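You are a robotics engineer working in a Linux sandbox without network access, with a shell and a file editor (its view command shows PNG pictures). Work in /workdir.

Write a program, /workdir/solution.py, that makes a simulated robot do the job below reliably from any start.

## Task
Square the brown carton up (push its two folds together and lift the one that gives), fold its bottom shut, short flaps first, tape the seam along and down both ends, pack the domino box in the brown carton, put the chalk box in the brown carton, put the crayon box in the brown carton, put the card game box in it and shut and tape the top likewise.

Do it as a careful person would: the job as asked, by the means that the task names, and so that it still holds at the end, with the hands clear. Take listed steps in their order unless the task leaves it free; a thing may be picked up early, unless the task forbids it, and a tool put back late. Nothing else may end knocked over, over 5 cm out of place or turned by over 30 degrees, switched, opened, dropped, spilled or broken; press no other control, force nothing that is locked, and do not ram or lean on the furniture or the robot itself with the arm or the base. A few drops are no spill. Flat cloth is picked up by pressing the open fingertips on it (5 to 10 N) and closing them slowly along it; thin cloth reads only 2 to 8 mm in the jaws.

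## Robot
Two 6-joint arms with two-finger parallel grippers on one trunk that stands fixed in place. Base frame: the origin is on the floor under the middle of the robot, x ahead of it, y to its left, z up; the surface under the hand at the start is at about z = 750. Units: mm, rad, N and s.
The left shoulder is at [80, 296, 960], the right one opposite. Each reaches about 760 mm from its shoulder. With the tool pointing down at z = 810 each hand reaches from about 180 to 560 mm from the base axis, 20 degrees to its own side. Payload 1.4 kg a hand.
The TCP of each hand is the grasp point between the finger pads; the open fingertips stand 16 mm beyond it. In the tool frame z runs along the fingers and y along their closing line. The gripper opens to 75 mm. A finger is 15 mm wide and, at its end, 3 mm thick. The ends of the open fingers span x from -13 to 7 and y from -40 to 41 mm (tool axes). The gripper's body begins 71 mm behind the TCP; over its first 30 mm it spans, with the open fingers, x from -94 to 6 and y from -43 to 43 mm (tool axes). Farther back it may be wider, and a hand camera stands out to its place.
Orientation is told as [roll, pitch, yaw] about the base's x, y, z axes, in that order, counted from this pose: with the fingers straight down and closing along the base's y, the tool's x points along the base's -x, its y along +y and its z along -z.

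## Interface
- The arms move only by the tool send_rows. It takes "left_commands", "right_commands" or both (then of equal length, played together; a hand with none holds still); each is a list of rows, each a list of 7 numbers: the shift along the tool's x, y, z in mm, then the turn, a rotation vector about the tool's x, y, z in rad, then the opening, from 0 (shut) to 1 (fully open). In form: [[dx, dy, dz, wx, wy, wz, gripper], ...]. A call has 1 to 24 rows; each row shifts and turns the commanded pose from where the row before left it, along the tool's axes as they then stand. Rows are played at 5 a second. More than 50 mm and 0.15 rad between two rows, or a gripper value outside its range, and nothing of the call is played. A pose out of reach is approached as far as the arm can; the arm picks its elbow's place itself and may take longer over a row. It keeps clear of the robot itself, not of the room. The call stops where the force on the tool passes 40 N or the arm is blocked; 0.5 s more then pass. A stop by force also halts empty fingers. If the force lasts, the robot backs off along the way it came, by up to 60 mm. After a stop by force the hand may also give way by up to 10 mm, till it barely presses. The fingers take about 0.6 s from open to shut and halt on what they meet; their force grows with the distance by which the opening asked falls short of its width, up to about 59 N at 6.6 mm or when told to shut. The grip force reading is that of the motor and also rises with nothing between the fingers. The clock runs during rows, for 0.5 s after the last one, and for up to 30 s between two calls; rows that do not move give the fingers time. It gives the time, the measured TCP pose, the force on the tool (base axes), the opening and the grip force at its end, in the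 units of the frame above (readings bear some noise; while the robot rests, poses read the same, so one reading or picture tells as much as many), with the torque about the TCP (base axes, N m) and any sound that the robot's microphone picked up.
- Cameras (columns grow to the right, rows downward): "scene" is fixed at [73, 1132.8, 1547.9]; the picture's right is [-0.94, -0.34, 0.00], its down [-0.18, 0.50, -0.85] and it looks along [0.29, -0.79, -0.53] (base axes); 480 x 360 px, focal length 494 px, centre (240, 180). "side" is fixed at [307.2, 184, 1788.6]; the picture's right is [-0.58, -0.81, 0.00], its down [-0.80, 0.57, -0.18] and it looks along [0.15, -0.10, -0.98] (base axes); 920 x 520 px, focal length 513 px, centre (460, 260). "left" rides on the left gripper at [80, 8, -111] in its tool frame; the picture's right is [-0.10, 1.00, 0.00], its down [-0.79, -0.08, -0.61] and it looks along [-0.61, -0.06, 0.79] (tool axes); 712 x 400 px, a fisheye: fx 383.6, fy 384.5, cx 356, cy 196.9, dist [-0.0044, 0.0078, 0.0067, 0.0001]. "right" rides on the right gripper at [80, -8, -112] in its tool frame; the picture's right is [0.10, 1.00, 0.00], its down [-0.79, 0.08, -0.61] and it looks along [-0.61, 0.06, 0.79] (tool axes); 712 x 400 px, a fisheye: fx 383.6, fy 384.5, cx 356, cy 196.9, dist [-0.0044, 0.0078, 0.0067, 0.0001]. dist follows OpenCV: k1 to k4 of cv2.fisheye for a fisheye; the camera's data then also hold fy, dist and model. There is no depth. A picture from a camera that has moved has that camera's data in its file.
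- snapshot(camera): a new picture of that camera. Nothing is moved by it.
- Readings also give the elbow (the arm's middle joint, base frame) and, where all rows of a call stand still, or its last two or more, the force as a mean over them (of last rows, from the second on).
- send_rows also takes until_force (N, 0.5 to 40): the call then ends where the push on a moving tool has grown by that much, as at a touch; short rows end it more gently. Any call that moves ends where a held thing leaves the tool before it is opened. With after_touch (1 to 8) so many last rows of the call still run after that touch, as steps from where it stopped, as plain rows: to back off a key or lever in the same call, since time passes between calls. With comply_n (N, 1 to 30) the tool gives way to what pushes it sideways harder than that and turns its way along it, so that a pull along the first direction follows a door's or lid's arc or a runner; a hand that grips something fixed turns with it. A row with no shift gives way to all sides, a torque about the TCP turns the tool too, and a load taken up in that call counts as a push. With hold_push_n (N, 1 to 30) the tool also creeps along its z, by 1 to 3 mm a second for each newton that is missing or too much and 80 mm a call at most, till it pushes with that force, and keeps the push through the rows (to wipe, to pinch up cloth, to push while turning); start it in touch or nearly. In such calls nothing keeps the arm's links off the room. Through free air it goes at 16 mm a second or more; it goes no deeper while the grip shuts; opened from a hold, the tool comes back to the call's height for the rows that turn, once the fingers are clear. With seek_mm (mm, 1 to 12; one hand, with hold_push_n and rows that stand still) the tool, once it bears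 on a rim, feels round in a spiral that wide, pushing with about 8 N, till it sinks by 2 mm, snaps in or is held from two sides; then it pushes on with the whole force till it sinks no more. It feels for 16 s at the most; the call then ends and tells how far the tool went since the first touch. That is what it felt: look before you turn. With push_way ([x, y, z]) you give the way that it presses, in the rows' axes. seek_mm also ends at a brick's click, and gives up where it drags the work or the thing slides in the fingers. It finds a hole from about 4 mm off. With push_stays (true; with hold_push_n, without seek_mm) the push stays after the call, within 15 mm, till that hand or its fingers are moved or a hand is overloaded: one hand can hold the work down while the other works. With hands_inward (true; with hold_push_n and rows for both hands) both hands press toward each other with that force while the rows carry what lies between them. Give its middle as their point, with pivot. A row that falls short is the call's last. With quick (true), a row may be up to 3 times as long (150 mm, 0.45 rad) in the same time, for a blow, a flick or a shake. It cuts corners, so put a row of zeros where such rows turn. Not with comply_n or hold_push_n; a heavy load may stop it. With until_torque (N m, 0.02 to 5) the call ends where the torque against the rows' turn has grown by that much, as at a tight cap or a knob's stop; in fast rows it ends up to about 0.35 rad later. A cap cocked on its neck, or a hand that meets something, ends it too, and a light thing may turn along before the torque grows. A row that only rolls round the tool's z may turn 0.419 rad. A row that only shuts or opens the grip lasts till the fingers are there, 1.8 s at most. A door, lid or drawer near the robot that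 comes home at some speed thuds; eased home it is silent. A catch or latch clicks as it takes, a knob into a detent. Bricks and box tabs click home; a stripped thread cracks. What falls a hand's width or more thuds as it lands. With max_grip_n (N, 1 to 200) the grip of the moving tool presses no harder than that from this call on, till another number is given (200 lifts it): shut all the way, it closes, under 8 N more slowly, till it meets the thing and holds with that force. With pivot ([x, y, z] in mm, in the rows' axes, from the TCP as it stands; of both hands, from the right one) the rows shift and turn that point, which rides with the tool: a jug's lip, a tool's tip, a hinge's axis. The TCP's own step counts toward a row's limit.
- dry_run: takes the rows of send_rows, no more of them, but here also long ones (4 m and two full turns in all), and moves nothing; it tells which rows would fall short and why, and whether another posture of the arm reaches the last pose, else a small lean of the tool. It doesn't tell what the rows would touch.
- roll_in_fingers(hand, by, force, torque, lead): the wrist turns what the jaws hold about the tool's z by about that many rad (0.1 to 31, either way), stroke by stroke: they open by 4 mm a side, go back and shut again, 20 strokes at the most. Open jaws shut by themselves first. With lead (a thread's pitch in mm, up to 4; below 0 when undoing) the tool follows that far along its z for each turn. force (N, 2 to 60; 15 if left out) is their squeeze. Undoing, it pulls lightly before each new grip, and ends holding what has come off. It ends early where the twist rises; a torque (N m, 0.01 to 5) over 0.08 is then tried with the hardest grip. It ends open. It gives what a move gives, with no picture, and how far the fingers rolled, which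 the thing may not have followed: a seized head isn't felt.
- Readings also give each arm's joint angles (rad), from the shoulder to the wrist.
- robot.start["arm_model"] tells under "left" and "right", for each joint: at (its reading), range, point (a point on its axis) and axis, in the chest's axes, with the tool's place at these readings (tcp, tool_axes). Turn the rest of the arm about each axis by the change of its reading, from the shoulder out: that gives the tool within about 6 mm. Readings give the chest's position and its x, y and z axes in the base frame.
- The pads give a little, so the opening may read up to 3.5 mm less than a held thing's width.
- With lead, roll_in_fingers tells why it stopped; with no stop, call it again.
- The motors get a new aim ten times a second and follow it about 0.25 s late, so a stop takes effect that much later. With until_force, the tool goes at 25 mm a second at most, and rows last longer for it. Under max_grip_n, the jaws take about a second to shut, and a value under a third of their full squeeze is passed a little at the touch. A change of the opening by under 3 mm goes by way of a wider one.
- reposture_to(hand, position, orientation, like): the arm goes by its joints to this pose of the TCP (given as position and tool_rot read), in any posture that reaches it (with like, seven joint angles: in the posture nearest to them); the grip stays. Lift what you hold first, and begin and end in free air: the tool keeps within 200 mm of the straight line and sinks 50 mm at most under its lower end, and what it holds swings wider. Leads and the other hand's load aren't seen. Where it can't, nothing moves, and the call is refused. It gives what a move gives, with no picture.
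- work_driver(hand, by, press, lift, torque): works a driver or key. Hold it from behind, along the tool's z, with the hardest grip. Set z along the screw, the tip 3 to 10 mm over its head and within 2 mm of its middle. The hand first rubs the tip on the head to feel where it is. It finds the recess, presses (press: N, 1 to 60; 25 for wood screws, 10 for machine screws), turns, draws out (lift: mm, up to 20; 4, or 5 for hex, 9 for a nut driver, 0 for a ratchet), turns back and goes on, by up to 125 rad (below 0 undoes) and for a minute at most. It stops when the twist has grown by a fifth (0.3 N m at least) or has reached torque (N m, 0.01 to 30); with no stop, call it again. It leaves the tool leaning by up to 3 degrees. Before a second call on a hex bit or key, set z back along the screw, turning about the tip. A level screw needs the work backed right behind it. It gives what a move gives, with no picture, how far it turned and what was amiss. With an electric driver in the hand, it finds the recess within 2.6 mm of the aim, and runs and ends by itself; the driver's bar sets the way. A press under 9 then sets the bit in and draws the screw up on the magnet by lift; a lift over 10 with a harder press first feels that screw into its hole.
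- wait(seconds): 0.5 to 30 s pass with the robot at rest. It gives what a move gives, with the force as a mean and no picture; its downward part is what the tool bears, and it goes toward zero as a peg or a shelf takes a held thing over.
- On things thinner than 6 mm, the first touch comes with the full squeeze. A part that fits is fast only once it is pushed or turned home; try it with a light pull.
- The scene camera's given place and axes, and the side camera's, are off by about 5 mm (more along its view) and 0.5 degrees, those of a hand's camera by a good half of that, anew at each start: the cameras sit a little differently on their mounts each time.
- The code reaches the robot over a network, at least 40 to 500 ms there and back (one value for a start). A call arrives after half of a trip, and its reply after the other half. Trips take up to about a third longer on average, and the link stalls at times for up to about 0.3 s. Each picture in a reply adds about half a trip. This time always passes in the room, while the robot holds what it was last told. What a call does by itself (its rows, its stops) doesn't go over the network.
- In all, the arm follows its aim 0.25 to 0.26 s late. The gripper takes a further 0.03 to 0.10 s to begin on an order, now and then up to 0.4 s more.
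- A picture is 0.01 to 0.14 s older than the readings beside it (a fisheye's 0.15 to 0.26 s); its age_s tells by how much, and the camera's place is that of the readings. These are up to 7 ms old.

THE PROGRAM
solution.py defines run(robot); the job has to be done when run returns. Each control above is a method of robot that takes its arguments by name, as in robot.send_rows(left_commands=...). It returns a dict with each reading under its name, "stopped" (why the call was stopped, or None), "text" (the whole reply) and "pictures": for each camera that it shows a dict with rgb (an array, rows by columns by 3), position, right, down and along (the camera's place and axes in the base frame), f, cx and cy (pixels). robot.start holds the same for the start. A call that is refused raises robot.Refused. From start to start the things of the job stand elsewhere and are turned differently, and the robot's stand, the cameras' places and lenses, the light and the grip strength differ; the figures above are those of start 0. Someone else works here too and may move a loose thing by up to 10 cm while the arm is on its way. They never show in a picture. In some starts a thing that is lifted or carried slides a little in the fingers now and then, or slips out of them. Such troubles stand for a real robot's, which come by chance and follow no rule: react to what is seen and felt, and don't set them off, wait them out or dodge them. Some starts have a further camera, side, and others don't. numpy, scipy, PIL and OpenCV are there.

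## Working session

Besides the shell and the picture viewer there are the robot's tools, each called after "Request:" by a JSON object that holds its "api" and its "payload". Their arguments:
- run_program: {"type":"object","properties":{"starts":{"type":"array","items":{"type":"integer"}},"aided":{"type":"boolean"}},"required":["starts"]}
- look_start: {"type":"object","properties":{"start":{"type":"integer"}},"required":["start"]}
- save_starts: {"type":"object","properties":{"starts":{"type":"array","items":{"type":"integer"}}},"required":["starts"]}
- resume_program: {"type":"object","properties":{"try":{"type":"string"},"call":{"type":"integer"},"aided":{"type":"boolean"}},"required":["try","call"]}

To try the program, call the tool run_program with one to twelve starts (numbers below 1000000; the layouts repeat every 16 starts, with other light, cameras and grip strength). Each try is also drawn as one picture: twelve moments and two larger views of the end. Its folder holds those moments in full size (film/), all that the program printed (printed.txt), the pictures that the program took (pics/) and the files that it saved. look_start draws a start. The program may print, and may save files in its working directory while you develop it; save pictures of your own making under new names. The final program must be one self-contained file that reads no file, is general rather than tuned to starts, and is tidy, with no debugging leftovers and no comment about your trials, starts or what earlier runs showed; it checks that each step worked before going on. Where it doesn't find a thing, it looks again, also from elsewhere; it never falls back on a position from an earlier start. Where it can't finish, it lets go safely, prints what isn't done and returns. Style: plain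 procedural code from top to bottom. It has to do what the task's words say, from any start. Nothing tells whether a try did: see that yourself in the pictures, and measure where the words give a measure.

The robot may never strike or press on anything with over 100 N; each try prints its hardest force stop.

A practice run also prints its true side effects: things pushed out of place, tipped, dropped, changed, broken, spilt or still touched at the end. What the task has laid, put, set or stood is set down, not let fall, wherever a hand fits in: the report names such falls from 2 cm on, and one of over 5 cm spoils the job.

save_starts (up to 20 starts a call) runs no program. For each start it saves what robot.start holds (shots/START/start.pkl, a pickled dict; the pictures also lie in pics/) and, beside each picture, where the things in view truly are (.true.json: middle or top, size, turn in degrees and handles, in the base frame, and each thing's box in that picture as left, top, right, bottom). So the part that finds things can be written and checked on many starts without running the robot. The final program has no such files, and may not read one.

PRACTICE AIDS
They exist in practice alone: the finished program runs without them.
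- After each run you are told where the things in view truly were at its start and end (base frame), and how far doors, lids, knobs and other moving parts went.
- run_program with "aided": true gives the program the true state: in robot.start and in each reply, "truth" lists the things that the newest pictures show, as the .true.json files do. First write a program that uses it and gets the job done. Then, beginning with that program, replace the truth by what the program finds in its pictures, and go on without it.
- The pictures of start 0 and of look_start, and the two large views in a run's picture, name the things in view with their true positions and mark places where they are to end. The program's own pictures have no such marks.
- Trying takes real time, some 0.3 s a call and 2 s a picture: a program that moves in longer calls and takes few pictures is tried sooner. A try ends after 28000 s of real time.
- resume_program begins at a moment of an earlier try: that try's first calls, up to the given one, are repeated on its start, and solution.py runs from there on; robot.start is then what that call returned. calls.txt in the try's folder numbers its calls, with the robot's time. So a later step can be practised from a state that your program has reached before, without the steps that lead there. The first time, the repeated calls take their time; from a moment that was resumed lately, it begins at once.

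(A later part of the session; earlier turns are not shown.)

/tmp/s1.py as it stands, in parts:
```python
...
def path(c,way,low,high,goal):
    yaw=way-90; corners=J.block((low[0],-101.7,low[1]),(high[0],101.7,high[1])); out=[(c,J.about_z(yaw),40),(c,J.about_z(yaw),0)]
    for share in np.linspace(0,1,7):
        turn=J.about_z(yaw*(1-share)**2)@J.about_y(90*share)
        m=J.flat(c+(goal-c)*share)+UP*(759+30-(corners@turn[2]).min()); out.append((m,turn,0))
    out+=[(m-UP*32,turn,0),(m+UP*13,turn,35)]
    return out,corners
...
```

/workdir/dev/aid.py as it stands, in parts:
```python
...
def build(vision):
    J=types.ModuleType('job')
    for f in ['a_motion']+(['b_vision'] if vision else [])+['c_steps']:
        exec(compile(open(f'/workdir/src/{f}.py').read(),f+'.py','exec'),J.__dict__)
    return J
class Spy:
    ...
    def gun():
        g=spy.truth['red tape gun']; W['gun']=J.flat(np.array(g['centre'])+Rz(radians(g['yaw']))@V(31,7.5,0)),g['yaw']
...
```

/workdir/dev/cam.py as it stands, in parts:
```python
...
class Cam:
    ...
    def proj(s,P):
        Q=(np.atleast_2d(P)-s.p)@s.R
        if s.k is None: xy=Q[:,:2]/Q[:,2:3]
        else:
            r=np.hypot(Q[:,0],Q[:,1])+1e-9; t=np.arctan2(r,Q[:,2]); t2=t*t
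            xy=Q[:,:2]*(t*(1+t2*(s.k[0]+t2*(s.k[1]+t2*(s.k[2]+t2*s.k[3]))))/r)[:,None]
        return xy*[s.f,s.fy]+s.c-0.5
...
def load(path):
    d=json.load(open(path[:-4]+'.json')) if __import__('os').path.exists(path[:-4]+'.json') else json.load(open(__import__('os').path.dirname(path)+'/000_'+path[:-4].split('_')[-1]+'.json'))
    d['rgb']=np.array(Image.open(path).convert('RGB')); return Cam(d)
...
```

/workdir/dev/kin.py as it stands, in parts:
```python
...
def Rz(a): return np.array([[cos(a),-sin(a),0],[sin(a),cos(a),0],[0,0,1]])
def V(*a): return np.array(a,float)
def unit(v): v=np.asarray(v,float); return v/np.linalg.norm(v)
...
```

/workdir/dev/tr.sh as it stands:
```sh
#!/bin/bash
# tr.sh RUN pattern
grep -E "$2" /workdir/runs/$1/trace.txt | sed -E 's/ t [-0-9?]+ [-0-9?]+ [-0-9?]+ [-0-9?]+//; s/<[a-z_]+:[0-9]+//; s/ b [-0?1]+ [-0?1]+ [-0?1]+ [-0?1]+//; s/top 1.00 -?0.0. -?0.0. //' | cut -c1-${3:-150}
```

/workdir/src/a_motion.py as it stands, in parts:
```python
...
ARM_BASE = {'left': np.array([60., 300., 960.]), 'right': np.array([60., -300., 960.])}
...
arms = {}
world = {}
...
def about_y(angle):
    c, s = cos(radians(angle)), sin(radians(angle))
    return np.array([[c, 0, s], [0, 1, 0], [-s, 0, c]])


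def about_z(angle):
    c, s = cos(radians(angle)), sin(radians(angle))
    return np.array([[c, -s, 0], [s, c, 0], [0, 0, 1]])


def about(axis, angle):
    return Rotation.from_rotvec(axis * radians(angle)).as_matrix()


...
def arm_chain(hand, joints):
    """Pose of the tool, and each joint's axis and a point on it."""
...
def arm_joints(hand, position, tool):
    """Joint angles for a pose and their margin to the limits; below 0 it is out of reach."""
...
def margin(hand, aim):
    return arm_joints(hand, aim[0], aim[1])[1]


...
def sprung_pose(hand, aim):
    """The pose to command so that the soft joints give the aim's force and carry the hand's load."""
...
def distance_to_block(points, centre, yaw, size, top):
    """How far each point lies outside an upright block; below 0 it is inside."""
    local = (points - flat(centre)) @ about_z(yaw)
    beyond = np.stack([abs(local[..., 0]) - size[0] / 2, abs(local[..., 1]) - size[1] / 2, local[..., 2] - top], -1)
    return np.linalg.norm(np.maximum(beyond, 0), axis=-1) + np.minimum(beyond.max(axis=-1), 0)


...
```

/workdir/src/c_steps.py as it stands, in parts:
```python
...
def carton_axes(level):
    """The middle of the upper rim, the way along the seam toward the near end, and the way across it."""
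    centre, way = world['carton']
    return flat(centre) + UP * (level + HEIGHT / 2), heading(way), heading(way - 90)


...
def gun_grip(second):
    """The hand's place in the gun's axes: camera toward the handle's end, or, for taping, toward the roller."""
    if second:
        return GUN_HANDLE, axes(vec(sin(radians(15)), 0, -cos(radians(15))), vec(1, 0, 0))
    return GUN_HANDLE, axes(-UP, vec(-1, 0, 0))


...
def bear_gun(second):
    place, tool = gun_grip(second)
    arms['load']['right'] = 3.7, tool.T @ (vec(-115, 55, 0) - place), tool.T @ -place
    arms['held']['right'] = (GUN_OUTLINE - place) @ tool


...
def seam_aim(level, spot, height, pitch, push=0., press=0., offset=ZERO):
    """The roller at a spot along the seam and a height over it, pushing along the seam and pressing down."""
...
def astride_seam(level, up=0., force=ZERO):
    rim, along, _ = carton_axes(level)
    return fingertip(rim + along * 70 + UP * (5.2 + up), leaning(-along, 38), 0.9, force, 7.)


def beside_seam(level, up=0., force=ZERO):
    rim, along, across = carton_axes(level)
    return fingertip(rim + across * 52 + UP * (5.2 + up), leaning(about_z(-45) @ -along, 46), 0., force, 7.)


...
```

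```bash
cd /workdir; cat > dev/arm2.py <<'P'
import sys; sys.path.insert(0,'/workdir/dev')
import aid, pickle, numpy as np, hand as Hd
from kin import *
def parts(J,h,p,R):
    t=J.arm_joints(h,p,R)[0]; p,R,H=J.arm_chain(h,t); sh,el,fo,wr=H[1][1],H[2][1],H[3][1],H[4][1]
    u=J.unit(fo-el); n=np.cross(H[1][0],u); knee=el+J.about(H[1][0],13.76)@u*0+ (J.about_z(np.degrees(t[0]))@J.about_y(np.degrees(t[1]+t[2]))@V(-60,0,0))
    L=lambda a,b:np.linspace(a,b,12)
    return {'base':L(J.ARM_BASE[h]-J.UP*60,J.ARM_BASE[h]+J.UP*20),'upper':L(sh,el),'fore':np.vstack([L(el,knee),L(knee,fo)]),'wrist':L(fo,wr),'hand':p+Hd.HP@R.T,'fing':p+np.array([(0,y,z) for y in(-12,12) for z in(-30,0,16)])@R.T}
def near(J,l,r,k=2,gun=None):
    A,B=parts(J,'left',*l[:2]),parts(J,'right',*r[:2])
    if gun is not None: B['gun']=r[0]+gun@r[1].T
    return sorted((round(np.linalg.norm(a[:,None]-b,axis=2).min()),x+'-'+y) for x,a in A.items() for y,b in B.items())[:k]
if __name__=='__main__':
  J=aid.build(False); J.arms['load']={'left':None,'right':None}; J.arms['held']={'left':[],'right':[]}
  for s in (16,25,14):
    m=pickle.load(open(f'runs/048_start{s}/marks.pkl','rb'))[4]; J.world.update(m['world']); J.bear_gun(True); lv=880
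    rim,along,across=J.carton_axes(lv); L=J.beside_seam(lv,0,-J.UP*15); print(s,rim,J.world['carton'][1])
    for st in ((-5,12.5,60,1,7),(45,12.5,50,1,7),(70,12.5,45,1,7),(95,12.5,40,1,7),(132,24,38),(116,-8,38,-7),(116,-52,52,-3),(145,-50,50),(140,60,45)):
        R=J.seam_aim(lv,*st); print('  ',st,near(J,J.sprung_pose('left',L),J.sprung_pose('right',R),3),near(J,L,R,2,J.arms['held']['right']),J.sprung_pose('right',R)[0].round())
    print([np.round(h[1]) for h in J.arm_chain('left',J.arm_joints('left',*J.sprung_pose('left',L))[0])[2]][1:5])
P
python dev/arm2.py
```

```text
16 [387.2  20.  927. ] 141.61454668685093
   (-5, 12.5, 60, 1, 7) [(65, 'hand-fing'), (99, 'hand-hand'), (102, 'wrist-fing')] [(15, 'hand-gun'), (22, 'fing-gun')] [ 329.   65. 1100.]
   (45, 12.5, 50, 1, 7) [(95, 'hand-fing'), (100, 'fore-fing'), (103, 'fore-hand')] [(16, 'hand-gun'), (36, 'fing-gun')] [ 266.  118. 1093.]
   (70, 12.5, 45, 1, 7) [(89, 'upper-hand'), (98, 'fore-hand'), (110, 'fore-fing')] [(19, 'hand-gun'), (47, 'fing-gun')] [ 235.  145. 1088.]
   (95, 12.5, 40, 1, 7) [(70, 'upper-hand'), (86, 'fore-hand'), (122, 'upper-fing')] [(40, 'hand-gun'), (57, 'upper-gun')] [ 205.  170. 1081.]
   (132, 24, 38) [(62, 'upper-hand'), (77, 'fore-hand'), (86, 'upper-fing')] [(18, 'upper-gun'), (56, 'fore-gun')] [ 183.  185. 1123.]
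   (116, -8, 38, -7) [(71, 'upper-hand'), (94, 'fore-hand'), (122, 'fore-fing')] [(38, 'upper-gun'), (57, 'hand-gun')] [ 224.  141. 1080.]
   (116, -52, 52, -3) [(92, 'upper-hand'), (110, 'fore-hand'), (113, 'hand-fing')] [(46, 'hand-gun'), (73, 'fing-gun')] [ 241.  138. 1071.]
   (145, -50, 50) [(70, 'upper-hand'), (89, 'fore-hand'), (115, 'upper-fing')] [(55, 'upper-gun'), (64, 'hand-gun')] [ 199.  175. 1075.]
   (140, 60, 45) [(66, 'fore-hand'), (66, 'upper-hand'), (68, 'fore-fing')] [(22, 'fore-gun'), (24, 'upper-gun')] [ 192.  177. 1175.]
[array([ 78., 292., 960.]), array([ 167.,  256., 1206.]), array([ 387.,  165., 1122.]), array([ 401.,  159., 1050.])]
25 [375.   12.5 927. ] 140.62687914947648
   (-5, 12.5, 60, 1, 7) [(66, 'hand-fing'), (99, 'hand-hand'), (102, 'wrist-fing')] [(15, 'hand-gun'), (22, 'fing-gun')] [ 317.   58. 1101.]
   (45, 12.5, 50, 1, 7) [(95, 'hand-fing'), (100, 'fore-fing'), (105, 'fore-hand')] [(16, 'hand-gun'), (36, 'fing-gun')] [ 256.  113. 1095.]
   (70, 12.5, 45, 1, 7) [(92, 'upper-hand'), (102, 'fore-hand'), (110, 'fore-fing')] [(19, 'hand-gun'), (47, 'fing-gun')] [ 225.  140. 1090.]
   (95, 12.5, 40, 1, 7) [(74, 'upper-hand'), (89, 'fore-hand'), (121, 'upper-fing')] [(40, 'hand-gun'), (58, 'upper-gun')] [ 195.  166. 1082.]
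   (132, 24, 38) [(65, 'upper-hand'), (81, 'fore-hand'), (88, 'upper-fing')] [(22, 'upper-gun'), (58, 'fore-gun')] [ 174.  180. 1121.]
   (116, -8, 38, -7) [(74, 'upper-hand'), (99, 'fore-hand'), (123, 'fore-fing')] [(40, 'upper-gun'), (57, 'hand-gun')] [ 214.  137. 1079.]
   (116, -52, 52, -3) [(95, 'upper-hand'), (113, 'hand-fing'), (115, 'fore-hand')] [(46, 'hand-gun'), (73, 'fing-gun')] [ 231.  133. 1069.]
   (145, -50, 50) [(73, 'upper-hand'), (93, 'fore-hand'), (116, 'upper-fing')] [(56, 'upper-gun'), (64, 'hand-gun')] [ 190.  171. 1074.]
   (140, 60, 45) [(69, 'fore-hand'), (69, 'upper-hand'), (71, 'fore-fing')] [(25, 'fore-gun'), (27, 'upper-gun')] [ 182.  173. 1174.]
[array([ 78., 292., 960.]), array([ 160.,  255., 1208.]), array([ 376.,  158., 1123.]), array([ 391.,  151., 1051.])]
14 [376.5  22.  927. ] 140.32821639313514
   (-5, 12.5, 60, 1, 7) [(65, 'hand-fing'), (98, 'hand-hand'), (101, 'wrist-fing')] [(15, 'hand-gun'), (22, 'fing-gun')] [ 319.   68. 1101.]
   (45, 12.5, 50, 1, 7) [(95, 'hand-fing'), (99, 'fore-fing'), (101, 'fore-hand')] [(16, 'hand-gun'), (36, 'fing-gun')] [ 258.  124. 1095.]
   (70, 12.5, 45, 1, 7) [(84, 'upper-hand'), (95, 'fore-hand'), (109, 'fore-fing')] [(19, 'hand-gun'), (47, 'fing-gun')] [ 227.  151. 1089.]
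   (95, 12.5, 40, 1, 7) [(65, 'upper-hand'), (82, 'fore-hand'), (116, 'upper-fing')] [(40, 'hand-gun'), (53, 'upper-gun')] [ 198.  177. 1082.]
   (132, 24, 38) [(57, 'upper-hand'), (75, 'fore-hand'), (82, 'upper-fing')] [(14, 'upper-gun'), (56, 'fore-gun')] [ 176.  191. 1122.]
   (116, -8, 38, -7) [(65, 'upper-hand'), (92, 'fore-hand'), (122, 'fore-fing')] [(34, 'upper-gun'), (57, 'hand-gun')] [ 217.  147. 1080.]
   (116, -52, 52, -3) [(87, 'upper-hand'), (109, 'fore-hand'), (112, 'hand-fing')] [(46, 'hand-gun'), (73, 'fing-gun')] [ 233.  143. 1070.]
   (145, -50, 50) [(65, 'upper-hand'), (86, 'fore-hand'), (110, 'upper-fing')] [(51, 'upper-gun'), (64, 'hand-gun')] [ 192.  181. 1074.]
   (140, 60, 45) [(61, 'fore-hand'), (61, 'upper-hand'), (68, 'fore-fing')] [(17, 'fore-gun'), (19, 'upper-gun')] [ 185.  183. 1174.]
[array([ 78., 292., 960.]), array([ 160.,  258., 1209.]), array([ 380.,  166., 1124.]), array([ 394.,  160., 1051.])]
```

View /workdir/runs/048_start16/film.png

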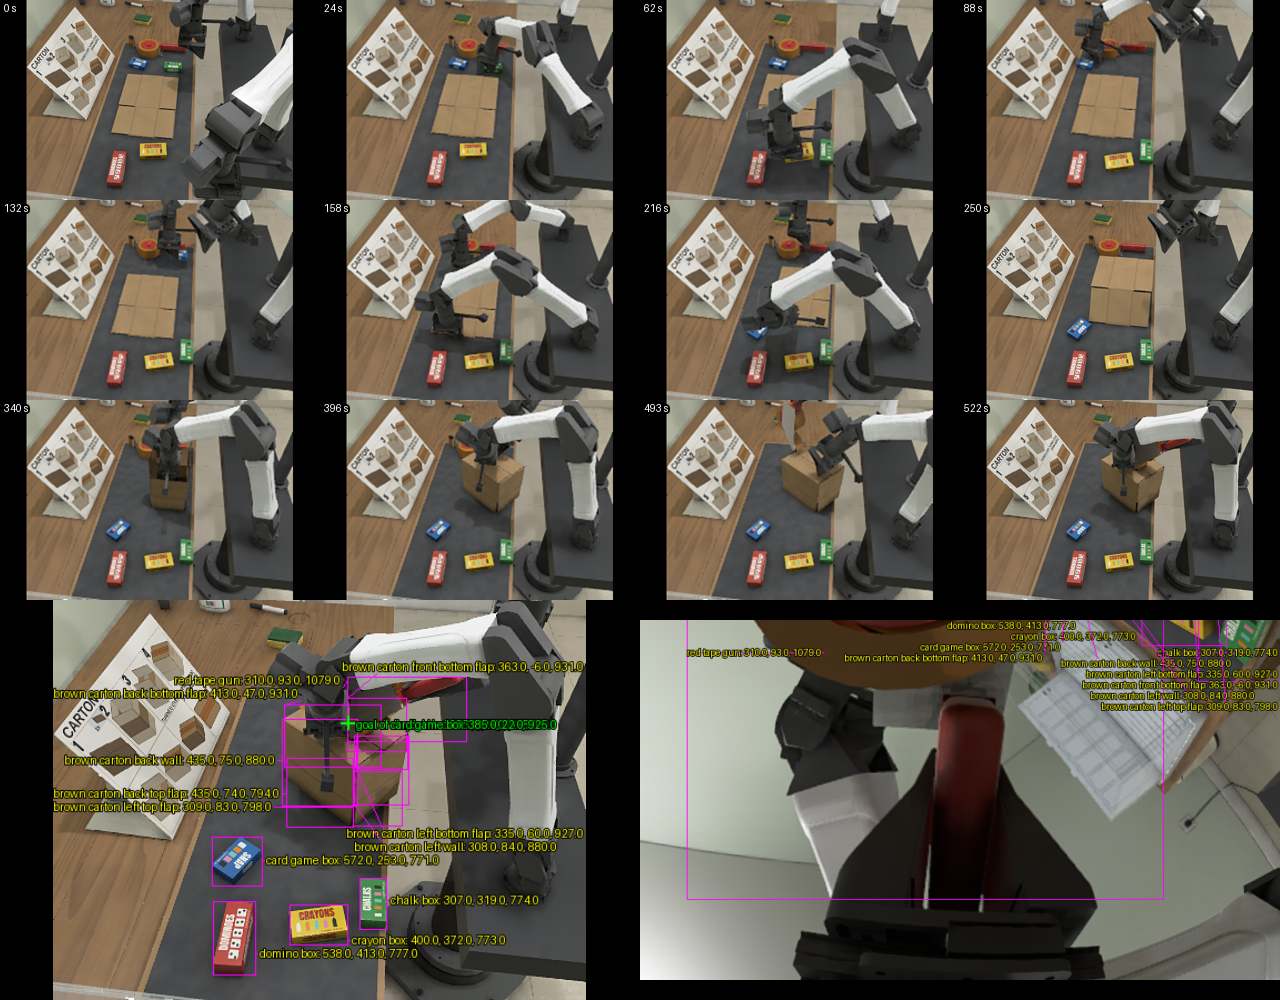

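```bash
cd /workdir; cat > /tmp/a.py <<'P'
import sys; sys.path.insert(0,'/workdir/dev')
from arm2 import *
J=aid.build(False); J.arms['load']={'left':None,'right':None}; J.arms['held']={'left':[],'right':[]}; J.bear_gun(True)
G=J.arms['held']['right']; 
pl,tl=J.gun_grip(True); G=(np.vstack([np.array([(x,32+y,z) for x in np.linspace(-290,-165,6) for y in(-14,14) for z in(-13,13)]),np.array([(-110+55*np.cos(a),57.5+55*np.sin(a),z) for a in np.linspace(0,6,10) for z in(-27,27)]),J.GUN_OUTLINE[:6]])-pl)@tl
far=((-150,75,80),(-145,-52,80),(-116,-52,80,6),(-120,42,78),(-80,12.5,76,0,7))
nearE=((70,12.5,45,1,7),(95,12.5,40,1,7),(132,24,38),(116,-8,38,-7),(116,-52,38,-7),(116,-52,52,-3),(145,-50,50))
for a in (135,140,145,150,155,160):
 for x,y in ((380,20),(380,-10),(380,-40),(380,-70),(405,-10),(405,-40),(405,-70),(430,-40),(430,-70)):
  mf=mn=9; dh=dg=db=999; ml=9
  for lv in (880,J.UPRIGHT_Z):
    J.world['carton']=V(x,y,0),a; L=J.beside_seam(lv,0,-J.UP*15); Ls=J.sprung_pose('left',L); ml=min(ml,J.margin('left',L),J.margin('left',J.astride_seam(lv)))
    for st in far:
        R=J.seam_aim(lv,*st); mf=min(mf,J.margin('right',R),J.margin('right',J.sprung_pose('right',R)))
    for st in nearE:
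        R=J.seam_aim(lv,*st); Rs=J.sprung_pose('right',R); mn=min(mn,J.margin('right',R),J.margin('right',Rs))
        dh=min(dh,[d for d,n in near(J,Ls,Rs,40) if not n.startswith(('hand','fing'))][0]); dg=min(dg,[d for d,n in near(J,L,R,50,G) if n.endswith('gun') and not n.startswith(('hand','fing'))][0])
        db=min(db,J.distance_to_block(R[0]+np.vstack([Hd.HP,G])@R[1].T,*J.BEAM).min())
  if min(mf,mn)>0.05 and dh>88: print(a,x,y,'far %.2f near %.2f left %.2f'%(mf,mn,ml),'hand',dh,'gun',dg,'beam',round(db))
P
python /tmp/a.py; for s in 14 16 25; do dev/tr.sh 048_start$s "roll:" 330 | sed -n '1,8p' | sed -E 's/\| C.*roller/roller/'; done
```

```text
140 380 -40 far 0.78 near 0.45 left 0.89 hand 95 gun 61 beam 22
140 380 -70 far 0.76 near 0.45 left 0.95 hand 109 gun 80 beam 22
140 405 -70 far 0.77 near 0.53 left 0.90 hand 102 gun 71 beam 24
140 430 -70 far 0.76 near 0.60 left 0.82 hand 91 gun 61 beam 29
145 380 -10 far 0.86 near 0.52 left 0.81 hand 103 gun 70 beam 22
145 380 -40 far 0.77 near 0.51 left 0.90 hand 116 gun 91 beam 22
145 380 -70 far 0.69 near 0.48 left 1.00 hand 118 gun 93 beam 22
145 405 -10 far 0.79 near 0.59 left 0.88 hand 94 gun 62 beam 23
145 405 -40 far 0.76 near 0.59 left 0.95 hand 111 gun 82 beam 23
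145 405 -70 far 0.68 near 0.49 left 0.98 hand 116 gun 92 beam 23
145 430 -40 far 0.67 near 0.62 left 0.91 hand 101 gun 74 beam 28
145 430 -70 far 0.67 near 0.51 left 0.92 hand 105 gun 91 beam 28
150 380 20 far 0.78 near 0.60 left 0.74 hand 108 gun 76 beam 22
150 380 -10 far 0.76 near 0.59 left 0.83 hand 122 gun 92 beam 22
150 380 -40 far 0.68 near 0.49 left 0.93 hand 123 gun 93 beam 22
150 380 -70 far 0.60 near 0.39 left 1.02 hand 125 gun 93 beam 22
150 405 -10 far 0.68 near 0.61 left 0.89 hand 118 gun 92 beam 23
150 405 -40 far 0.67 near 0.50 left 0.99 hand 123 gun 93 beam 23
150 405 -70 far 0.59 near 0.39 left 1.02 hand 124 gun 93 beam 23
150 430 -40 far 0.53 near 0.51 left 0.99 hand 115 gun 92 beam 29
150 430 -70 far 0.54 near 0.39 left 1.01 hand 119 gun 93 beam 29
155 380 20 far 0.67 near 0.62 left 0.76 hand 126 gun 93 beam 21
155 380 -10 far 0.67 near 0.50 left 0.86 hand 129 gun 93 beam 21
155 380 -40 far 0.59 near 0.39 left 0.96 hand 130 gun 93 beam 21
155 380 -70 far 0.52 near 0.28 left 0.98 hand 132 gun 93 beam 21
155 405 -10 far 0.54 near 0.50 left 0.92 hand 124 gun 93 beam 23
155 405 -40 far 0.57 near 0.38 left 1.02 hand 127 gun 93 beam 23
155 405 -70 far 0.51 near 0.27 left 0.98 hand 129 gun 93 beam 23
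155 430 -40 far 0.35 near 0.39 left 1.02 hand 121 gun 93 beam 31
155 430 -70 far 0.35 near 0.27 left 0.98 hand 124 gun 93 beam 31
160 380 20 far 0.53 near 0.51 left 0.79 hand 128 gun 93 beam 18
160 380 -10 far 0.57 near 0.39 left 0.90 hand 130 gun 93 beam 18
160 380 -40 far 0.51 near 0.28 left 0.96 hand 133 gun 93 beam 18
160 380 -70 far 0.44 near 0.17 left 0.93 hand 135 gun 93 beam 18
160 405 -10 far 0.36 near 0.38 left 0.95 hand 127 gun 93 beam 24
160 405 -40 far 0.39 near 0.27 left 0.98 hand 129 gun 93 beam 24
160 405 -70 far 0.39 near 0.16 left 0.94 hand 132 gun 93 beam 24
130 t224 roll:714 r[-0 -1 -1 F 0 0 -4 w22] roller -157 -5 -53 
131 t225 roll:714 r[-0 0 -4 F -0 0 -4 w22] roller -134 -1 -56 
132 t227 roll:714 l[-5 8 -7 F -4 3 16 w67] r[-6 6 -7 F 4 -4 -4 w22] roller -116 -6 -59 
133 t230 roll:714 r[-7 6 -7 F 4 -3 -5 w22] roller -116 0 -32 heard: rip
134 t231 roll:714 r[-7 6 -6 F 4 -2 -5 w22] roller -117 -0 -6 heard: rip
135 t235 roll:714 l[-6 9 -8 F 0 1 15 w68] r[0 -1 -3 F -2 -2 -6 w22] roller -133 -0 39 
136 t237 roll:714 r[1 0 -5 F 0 -2 -4 w22] roller -100 0 38 
137 t238 roll:714 r[0 -0 -3 F 1 0 -4 w22] roller -99 -0 15 
218 t477 roll:714 r[-1 0 1 F 1 0 -4 w22] roller -135 -5 -50 
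219 t479 roll:714 r[3 -1 -3 F 2 0 -4 w22] roller -118 -1 -56 
220 t482 roll:714 l[-1 2 -1 F -4 3 18 w67] r[3 -1 -3 F 5 -4 -5 w22] roller -115 -2 -56 
221 t485 roll:714 r[3 -0 -4 F 4 -4 -5 w22] roller -117 -2 -30 heard: rip
222 t487 roll:714 r[3 -0 -2 F 4 -4 -5 w22] roller -116 0 -3 heard: rip
223 t491 roll:714 l[-3 2 -1 F -1 1 17 w67] r[1 -2 -0 F -0 -0 -4 w22] roller -114 -1 40 
224 t493 roll:714 r[4 -0 -4 F 1 0 -4 w22] roller -79 1 36 
225 t495 roll:714 r[2 -1 -3 F 1 1 -3 w22] roller -78 -1 13 
156 t274 roll:714 r[0 -2 -1 F 1 0 -3 w22] roller -148 -8 -53 
157 t275 roll:714 r[2 -2 -5 F 0 0 -3 w22] roller -122 -4 -57 
158 t277 roll:714 l[-2 3 4 F -4 3 20 w67] r[-1 1 -6 F 5 -3 -4 w22] roller -117 -8 -58 
159 t280 roll:714 r[-1 1 -6 F 4 -3 -4 w22] roller -116 -4 -31 heard: rip
160 t281 roll:714 r[-1 1 -5 F 4 -4 -6 w22] roller -118 -4 -6 heard: rip
161 t285 roll:714 l[-3 4 4 F -0 0 19 w67] r[1 -2 -4 F 0 -0 -5 w22] roller -122 -5 37 
162 t287 roll:714 r[3 0 -4 F -0 -0 -4 w22] roller -87 -3 37 
163 t288 roll:714 r[2 -0 -3 F 0 1 -4 w22] roller -86 -7 14 
```

```bash
cd /workdir; ls runs/048_start15/film runs/048_start15/pics | tail -22; python - <<'P'
import pickle,cv2,numpy as np
L=pickle.load(open('/workdir/runs/048_start15/looks.pkl','rb'))
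l=L[-1]; print(l['tag'],l['world']['gun'],l['truth'].get('red tape gun'),l['reply']['right_position'],l['reply']['right_tool_rot'])
import glob
a=l['pics']['right']['rgb'][...,::-1]
F=sorted(glob.glob('/workdir/runs/048_start15/film/*'))
ims=[a]+[cv2.resize(cv2.imread(f),None,fx=400/cv2.imread(f).shape[0],fy=400/cv2.imread(f).shape[0]) for f in F[-1:]]
cv2.imwrite('/workdir/v/a.png',np.hstack(ims)); print(F[-3:])
P
for s in 14 25 16; do dev/tr.sh 048_start$s "grip_gun|lay_gun" 100 | sed -E 's/\| C.*//' | tr '\n' ';'; echo; done
```

```text
095_scene.json
095_scene.png
105_left.json
105_left.png
106_right.json
106_right.png
107_scene.json
107_scene.png
116_left.json
116_left.png
117_right.json
117_right.png
118_scene.json
118_scene.png
133_left.json
133_left.png
134_right.json
134_right.png
135_scene.json
135_scene.png
138_right.json
138_right.png
gun (array([ 430. , -392.5,    0. ]), 0.0) {'name': 'red tape gun', 'centre': [399.0, -400.0, 788.0], 'size': [307.0, 125.0, 58.0], 'yaw': 0.0, 'tilt': 0, 'foot_top_z': [759.0, 817.0], 'handles': [[305.0, -417.0, 788.0]]} [345.0, -419.1, 906.3] [-0.005, -0.002, 0.003]
['/workdir/runs/048_start15/film/09_160s.png', '/workdir/runs/048_start15/film/10_186s.png', '/workdir/runs/048_start15/film/11_214s.png']
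97 t175 approach:77 r[0 -4 4 F -1 0 -1 w75] ;98 t176 approach:78 r[0 -4 3 F -0 0 -1 w75] ;100 t177 grip_gun:617 r[0 -3 3 F 0 0 -0 w57] ;101 t178 grip_gun:618 r[2 -3 4 F 1 -0 0 w57] ;102 t179 grip_gun:619 r[1 -2 2 F 1 0 1 w57] ;103 t180 grip_gun:619 r[0 -2 6 F -1 0 4 w57] ;104 t182 grip_gun:620 r[1 -2 6 F -2 -0 4 w22] ;105 t183 grip_gun:623 r[-0 0 -2 F -1 -0 -4 w22] ;106 t186 lay_gun:632 r[1 0 2 F 0 0 -3 w22] ;107 t186 lay_gun:633 r[2 -1 3 F 0 -0 -4 w22] ;108 t187 lay_gun:633 r[1 -1 2 F 1 -1 -5 w22] ;109 t189 lay_gun:633 r[3 -2 6 F -0 -1 -1 w22] ;110 t190 lay_gun:635 r[2 -2 5 F -2 2 2 w22] ;111 t191 lay_gun:636 r[2 -3 4 F -1 0 0 w55] ;112 t193 lay_gun:637 r[0 -2 -0 F 1 -0 -1 w55] ;113 t194 approach:77 r[1 -1 -1 F -1 -0 -1 w75] ;114 t195 approach:78 r[1 -2 3 F -0 0 0 w75] ;116 t200 grip_gun:617 r[1 -1 3 F -0 -1 -0 w56] ;117 t201 grip_gun:618 r[-0 -2 4 F 0 -0 0 w56] ;118 t202 grip_gun:619 r[1 -3 4 F 1 0 0 w56] ;119 t204 grip_gun:619 r[2 -2 4 F 0 -1 0 w56] ;120 t205 grip_gun:620 r[6 -6 5 F 0 -1 1 w22] ;121 t207 grip_gun:623 r[1 -0 -1 F 0 1 -5 w22] ;
123 t223 approach:77 r[3 -1 3 F -1 0 -0 w74] ;124 t224 approach:78 r[4 -1 2 F 1 0 -0 w74] ;126 t226 grip_gun:617 r[4 0 2 F -1 0 0 w57] ;127 t227 grip_gun:618 r[3 0 2 F -0 -0 1 w57] ;128 t227 grip_gun:619 r[3 0 1 F -1 0 -1 w57] ;129 t229 grip_gun:619 r[0 -0 9 F -2 -0 5 w57] ;130 t230 grip_gun:620 r[-3 1 7 F 0 1 6 w22] ;131 t232 grip_gun:623 r[-1 0 -2 F 0 0 -4 w22] ;132 t234 lay_gun:632 r[-1 1 1 F -2 1 -4 w22] ;133 t236 lay_gun:633 r[2 -1 5 F 1 0 1 w22] ;134 t237 lay_gun:635 r[1 -2 5 F 0 0 4 w22] ;135 t239 lay_gun:636 r[1 -1 6 F 0 -0 0 w56] ;136 t241 lay_gun:637 r[-0 -1 -1 F -1 0 -1 w56] ;137 t242 approach:77 r[-1 0 -1 F 1 1 -0 w75] ;138 t243 approach:78 r[0 -1 2 F 1 -0 0 w75] ;140 t248 grip_gun:617 r[3 -1 2 F -1 1 -0 w56] ;141 t249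 grip_gun:618 r[3 -3 2 F -1 -0 0 w56] ;142 t250 grip_gun:619 r[2 -2 1 F 1 -0 0 w56] ;143 t251 grip_gun:619 r[0 -0 -1 F -0 -1 -0 w56] ;144 t252 grip_gun:619 r[1 -1 -1 F -1 -0 0 w56] ;145 t254 grip_gun:619 r[1 -1 1 F 0 0 0 w56] ;146 t255 grip_gun:620 r[1 -1 1 F -2 0 0 w22] ;147 t256 grip_gun:623 r[0 2 -2 F 1 0 -4 w22] ;
182 t408 approach:77 r[-4 -3 1 F -2 -0 -1 w75] ;183 t409 approach:78 r[0 -2 3 F 0 -0 -0 w75] ;185 t412 grip_gun:617 r[0 -4 1 F 1 -0 1 w56] ;186 t413 grip_gun:618 r[1 -0 3 F -1 0 1 w56] ;187 t414 grip_gun:619 r[2 -1 3 F 0 0 0 w56] ;188 t416 grip_gun:619 r[2 -1 14 F -2 0 4 w56] ;189 t418 grip_gun:620 r[2 1 11 F -0 0 3 w22] ;190 t420 grip_gun:623 r[-1 2 -4 F 1 -1 -4 w22] ;191 t424 lay_gun:632 r[2 3 0 F -4 0 -4 w22] ;192 t425 lay_gun:633 r[2 3 -4 F 0 0 -5 w22] ;193 t426 lay_gun:633 r[-1 3 -7 F -1 0 -5 w22] ;194 t427 lay_gun:633 r[1 3 -3 F 1 0 -4 w22] ;195 t430 lay_gun:633 r[3 2 11 F -0 0 -0 w22] ;196 t431 lay_gun:635 r[3 2 10 F -0 1 5 w22] ;197 t433 lay_gun:636 r[6 -1 8 F 0 0 2 w56] ;198 t435 lay_gun:637 r[2 1 -3 F -1 1 -1 w56] ;199 t436 approach:77 r[2 -0 -1 F -2 -1 -1 w75] ;200 t438 approach:78 r[2 2 2 F -3 -0 -0 w75] ;202 t445 grip_gun:617 r[0 2 -4 F 2 -1 -0 w56] ;203 t446 grip_gun:617 r[1 1 -4 F 0 -0 1 w56] ;204 t448 grip_gun:618 r[1 -0 3 F -1 1 0 w56] ;205 t449 grip_gun:619 r[2 -0 4 F 1 -0 0 w56] ;206 t450 grip_gun:619 r[2 1 3 F 0 0 1 w56] ;207 t452 grip_gun:619 r[3 0 4 F 0 -1 0 w56] ;208 t454 grip_gun:620 r[1 1 2 F -2 -0 0 w22] ;209 t456 grip_gun:623 r[0 2 -6 F 1 0 -4 w22] ;
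```

View /workdir/v/a.png

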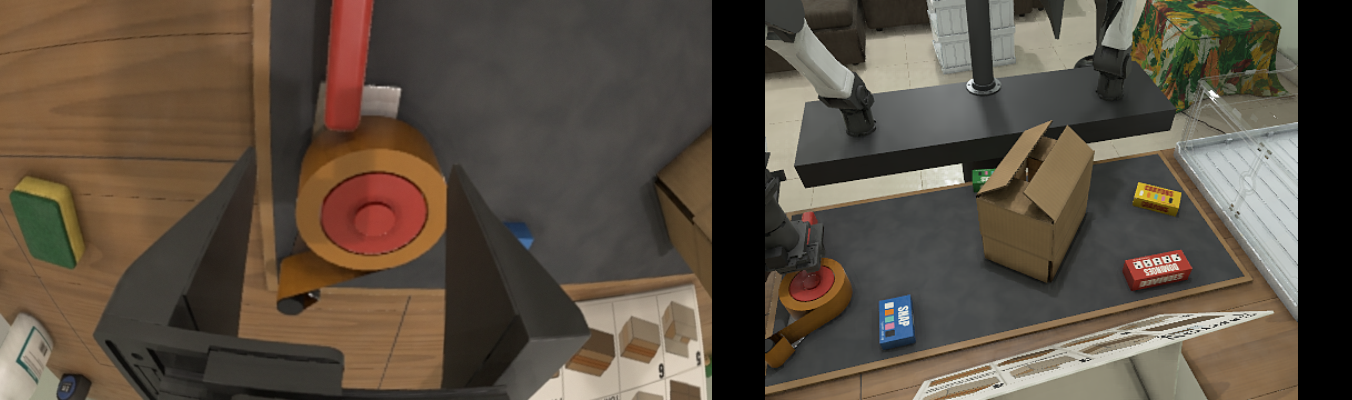

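```bash
cd /workdir; python - <<'P'
import sys; sys.path.insert(0,'dev')
import pickle,cv2,numpy as np,cam
from kin import *
ims=[]
for s,k in ((15,0),(14,0),(14,1)):
    L=[l for l in pickle.load(open(f'/workdir/runs/048_start{s}/looks.pkl','rb')) if l['tag']=='gun']; l=L[k]
    c=cam.Cam(l['pics']['right']); hub,yaw=l['world']['gun']; print(hub,yaw,c.p)
    T=Rz(radians(yaw)); xs=np.arange(-200,130,.5); ys=np.arange(70,-100,-.5); X,Y=np.meshgrid(xs,ys)
    P=hub+np.column_stack([X.ravel(),Y.ravel(),np.full(X.size,785.)])@T.T; uv=c.proj(P).reshape(*X.shape,2).astype(np.float32)
    im=np.ascontiguousarray(cv2.remap(c.rgb,uv[...,0],uv[...,1],cv2.INTER_CUBIC)[...,::-1])
    for x in range(-200,130,20): cv2.line(im,((x+200)*2,0),((x+200)*2,12),(255,255,255)); cv2.putText(im,str(x),((x+200)*2-12,24),0,.33,(255,255,0))
    for y in range(-80,70,20): cv2.putText(im,str(y),(0,(70-y)*2),0,.33,(255,255,0))
    cv2.drawMarker(im,((200-85)*2,int((70+25.5)*2)),(255,255,0)); ims.append(im)
cv2.imwrite('v/a.png',np.vstack(ims))
P
```

```text
[ 430.  -392.5    0. ] 0.0 [ 264.8 -427.6 1018. ]
[ 429.  -392.5    0. ] 0.0 [ 264.2 -428.8 1017.7]
[ 419.90909091 -392.5           0.        ] 35 [ 304.4 -514.6 1018. ]
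```

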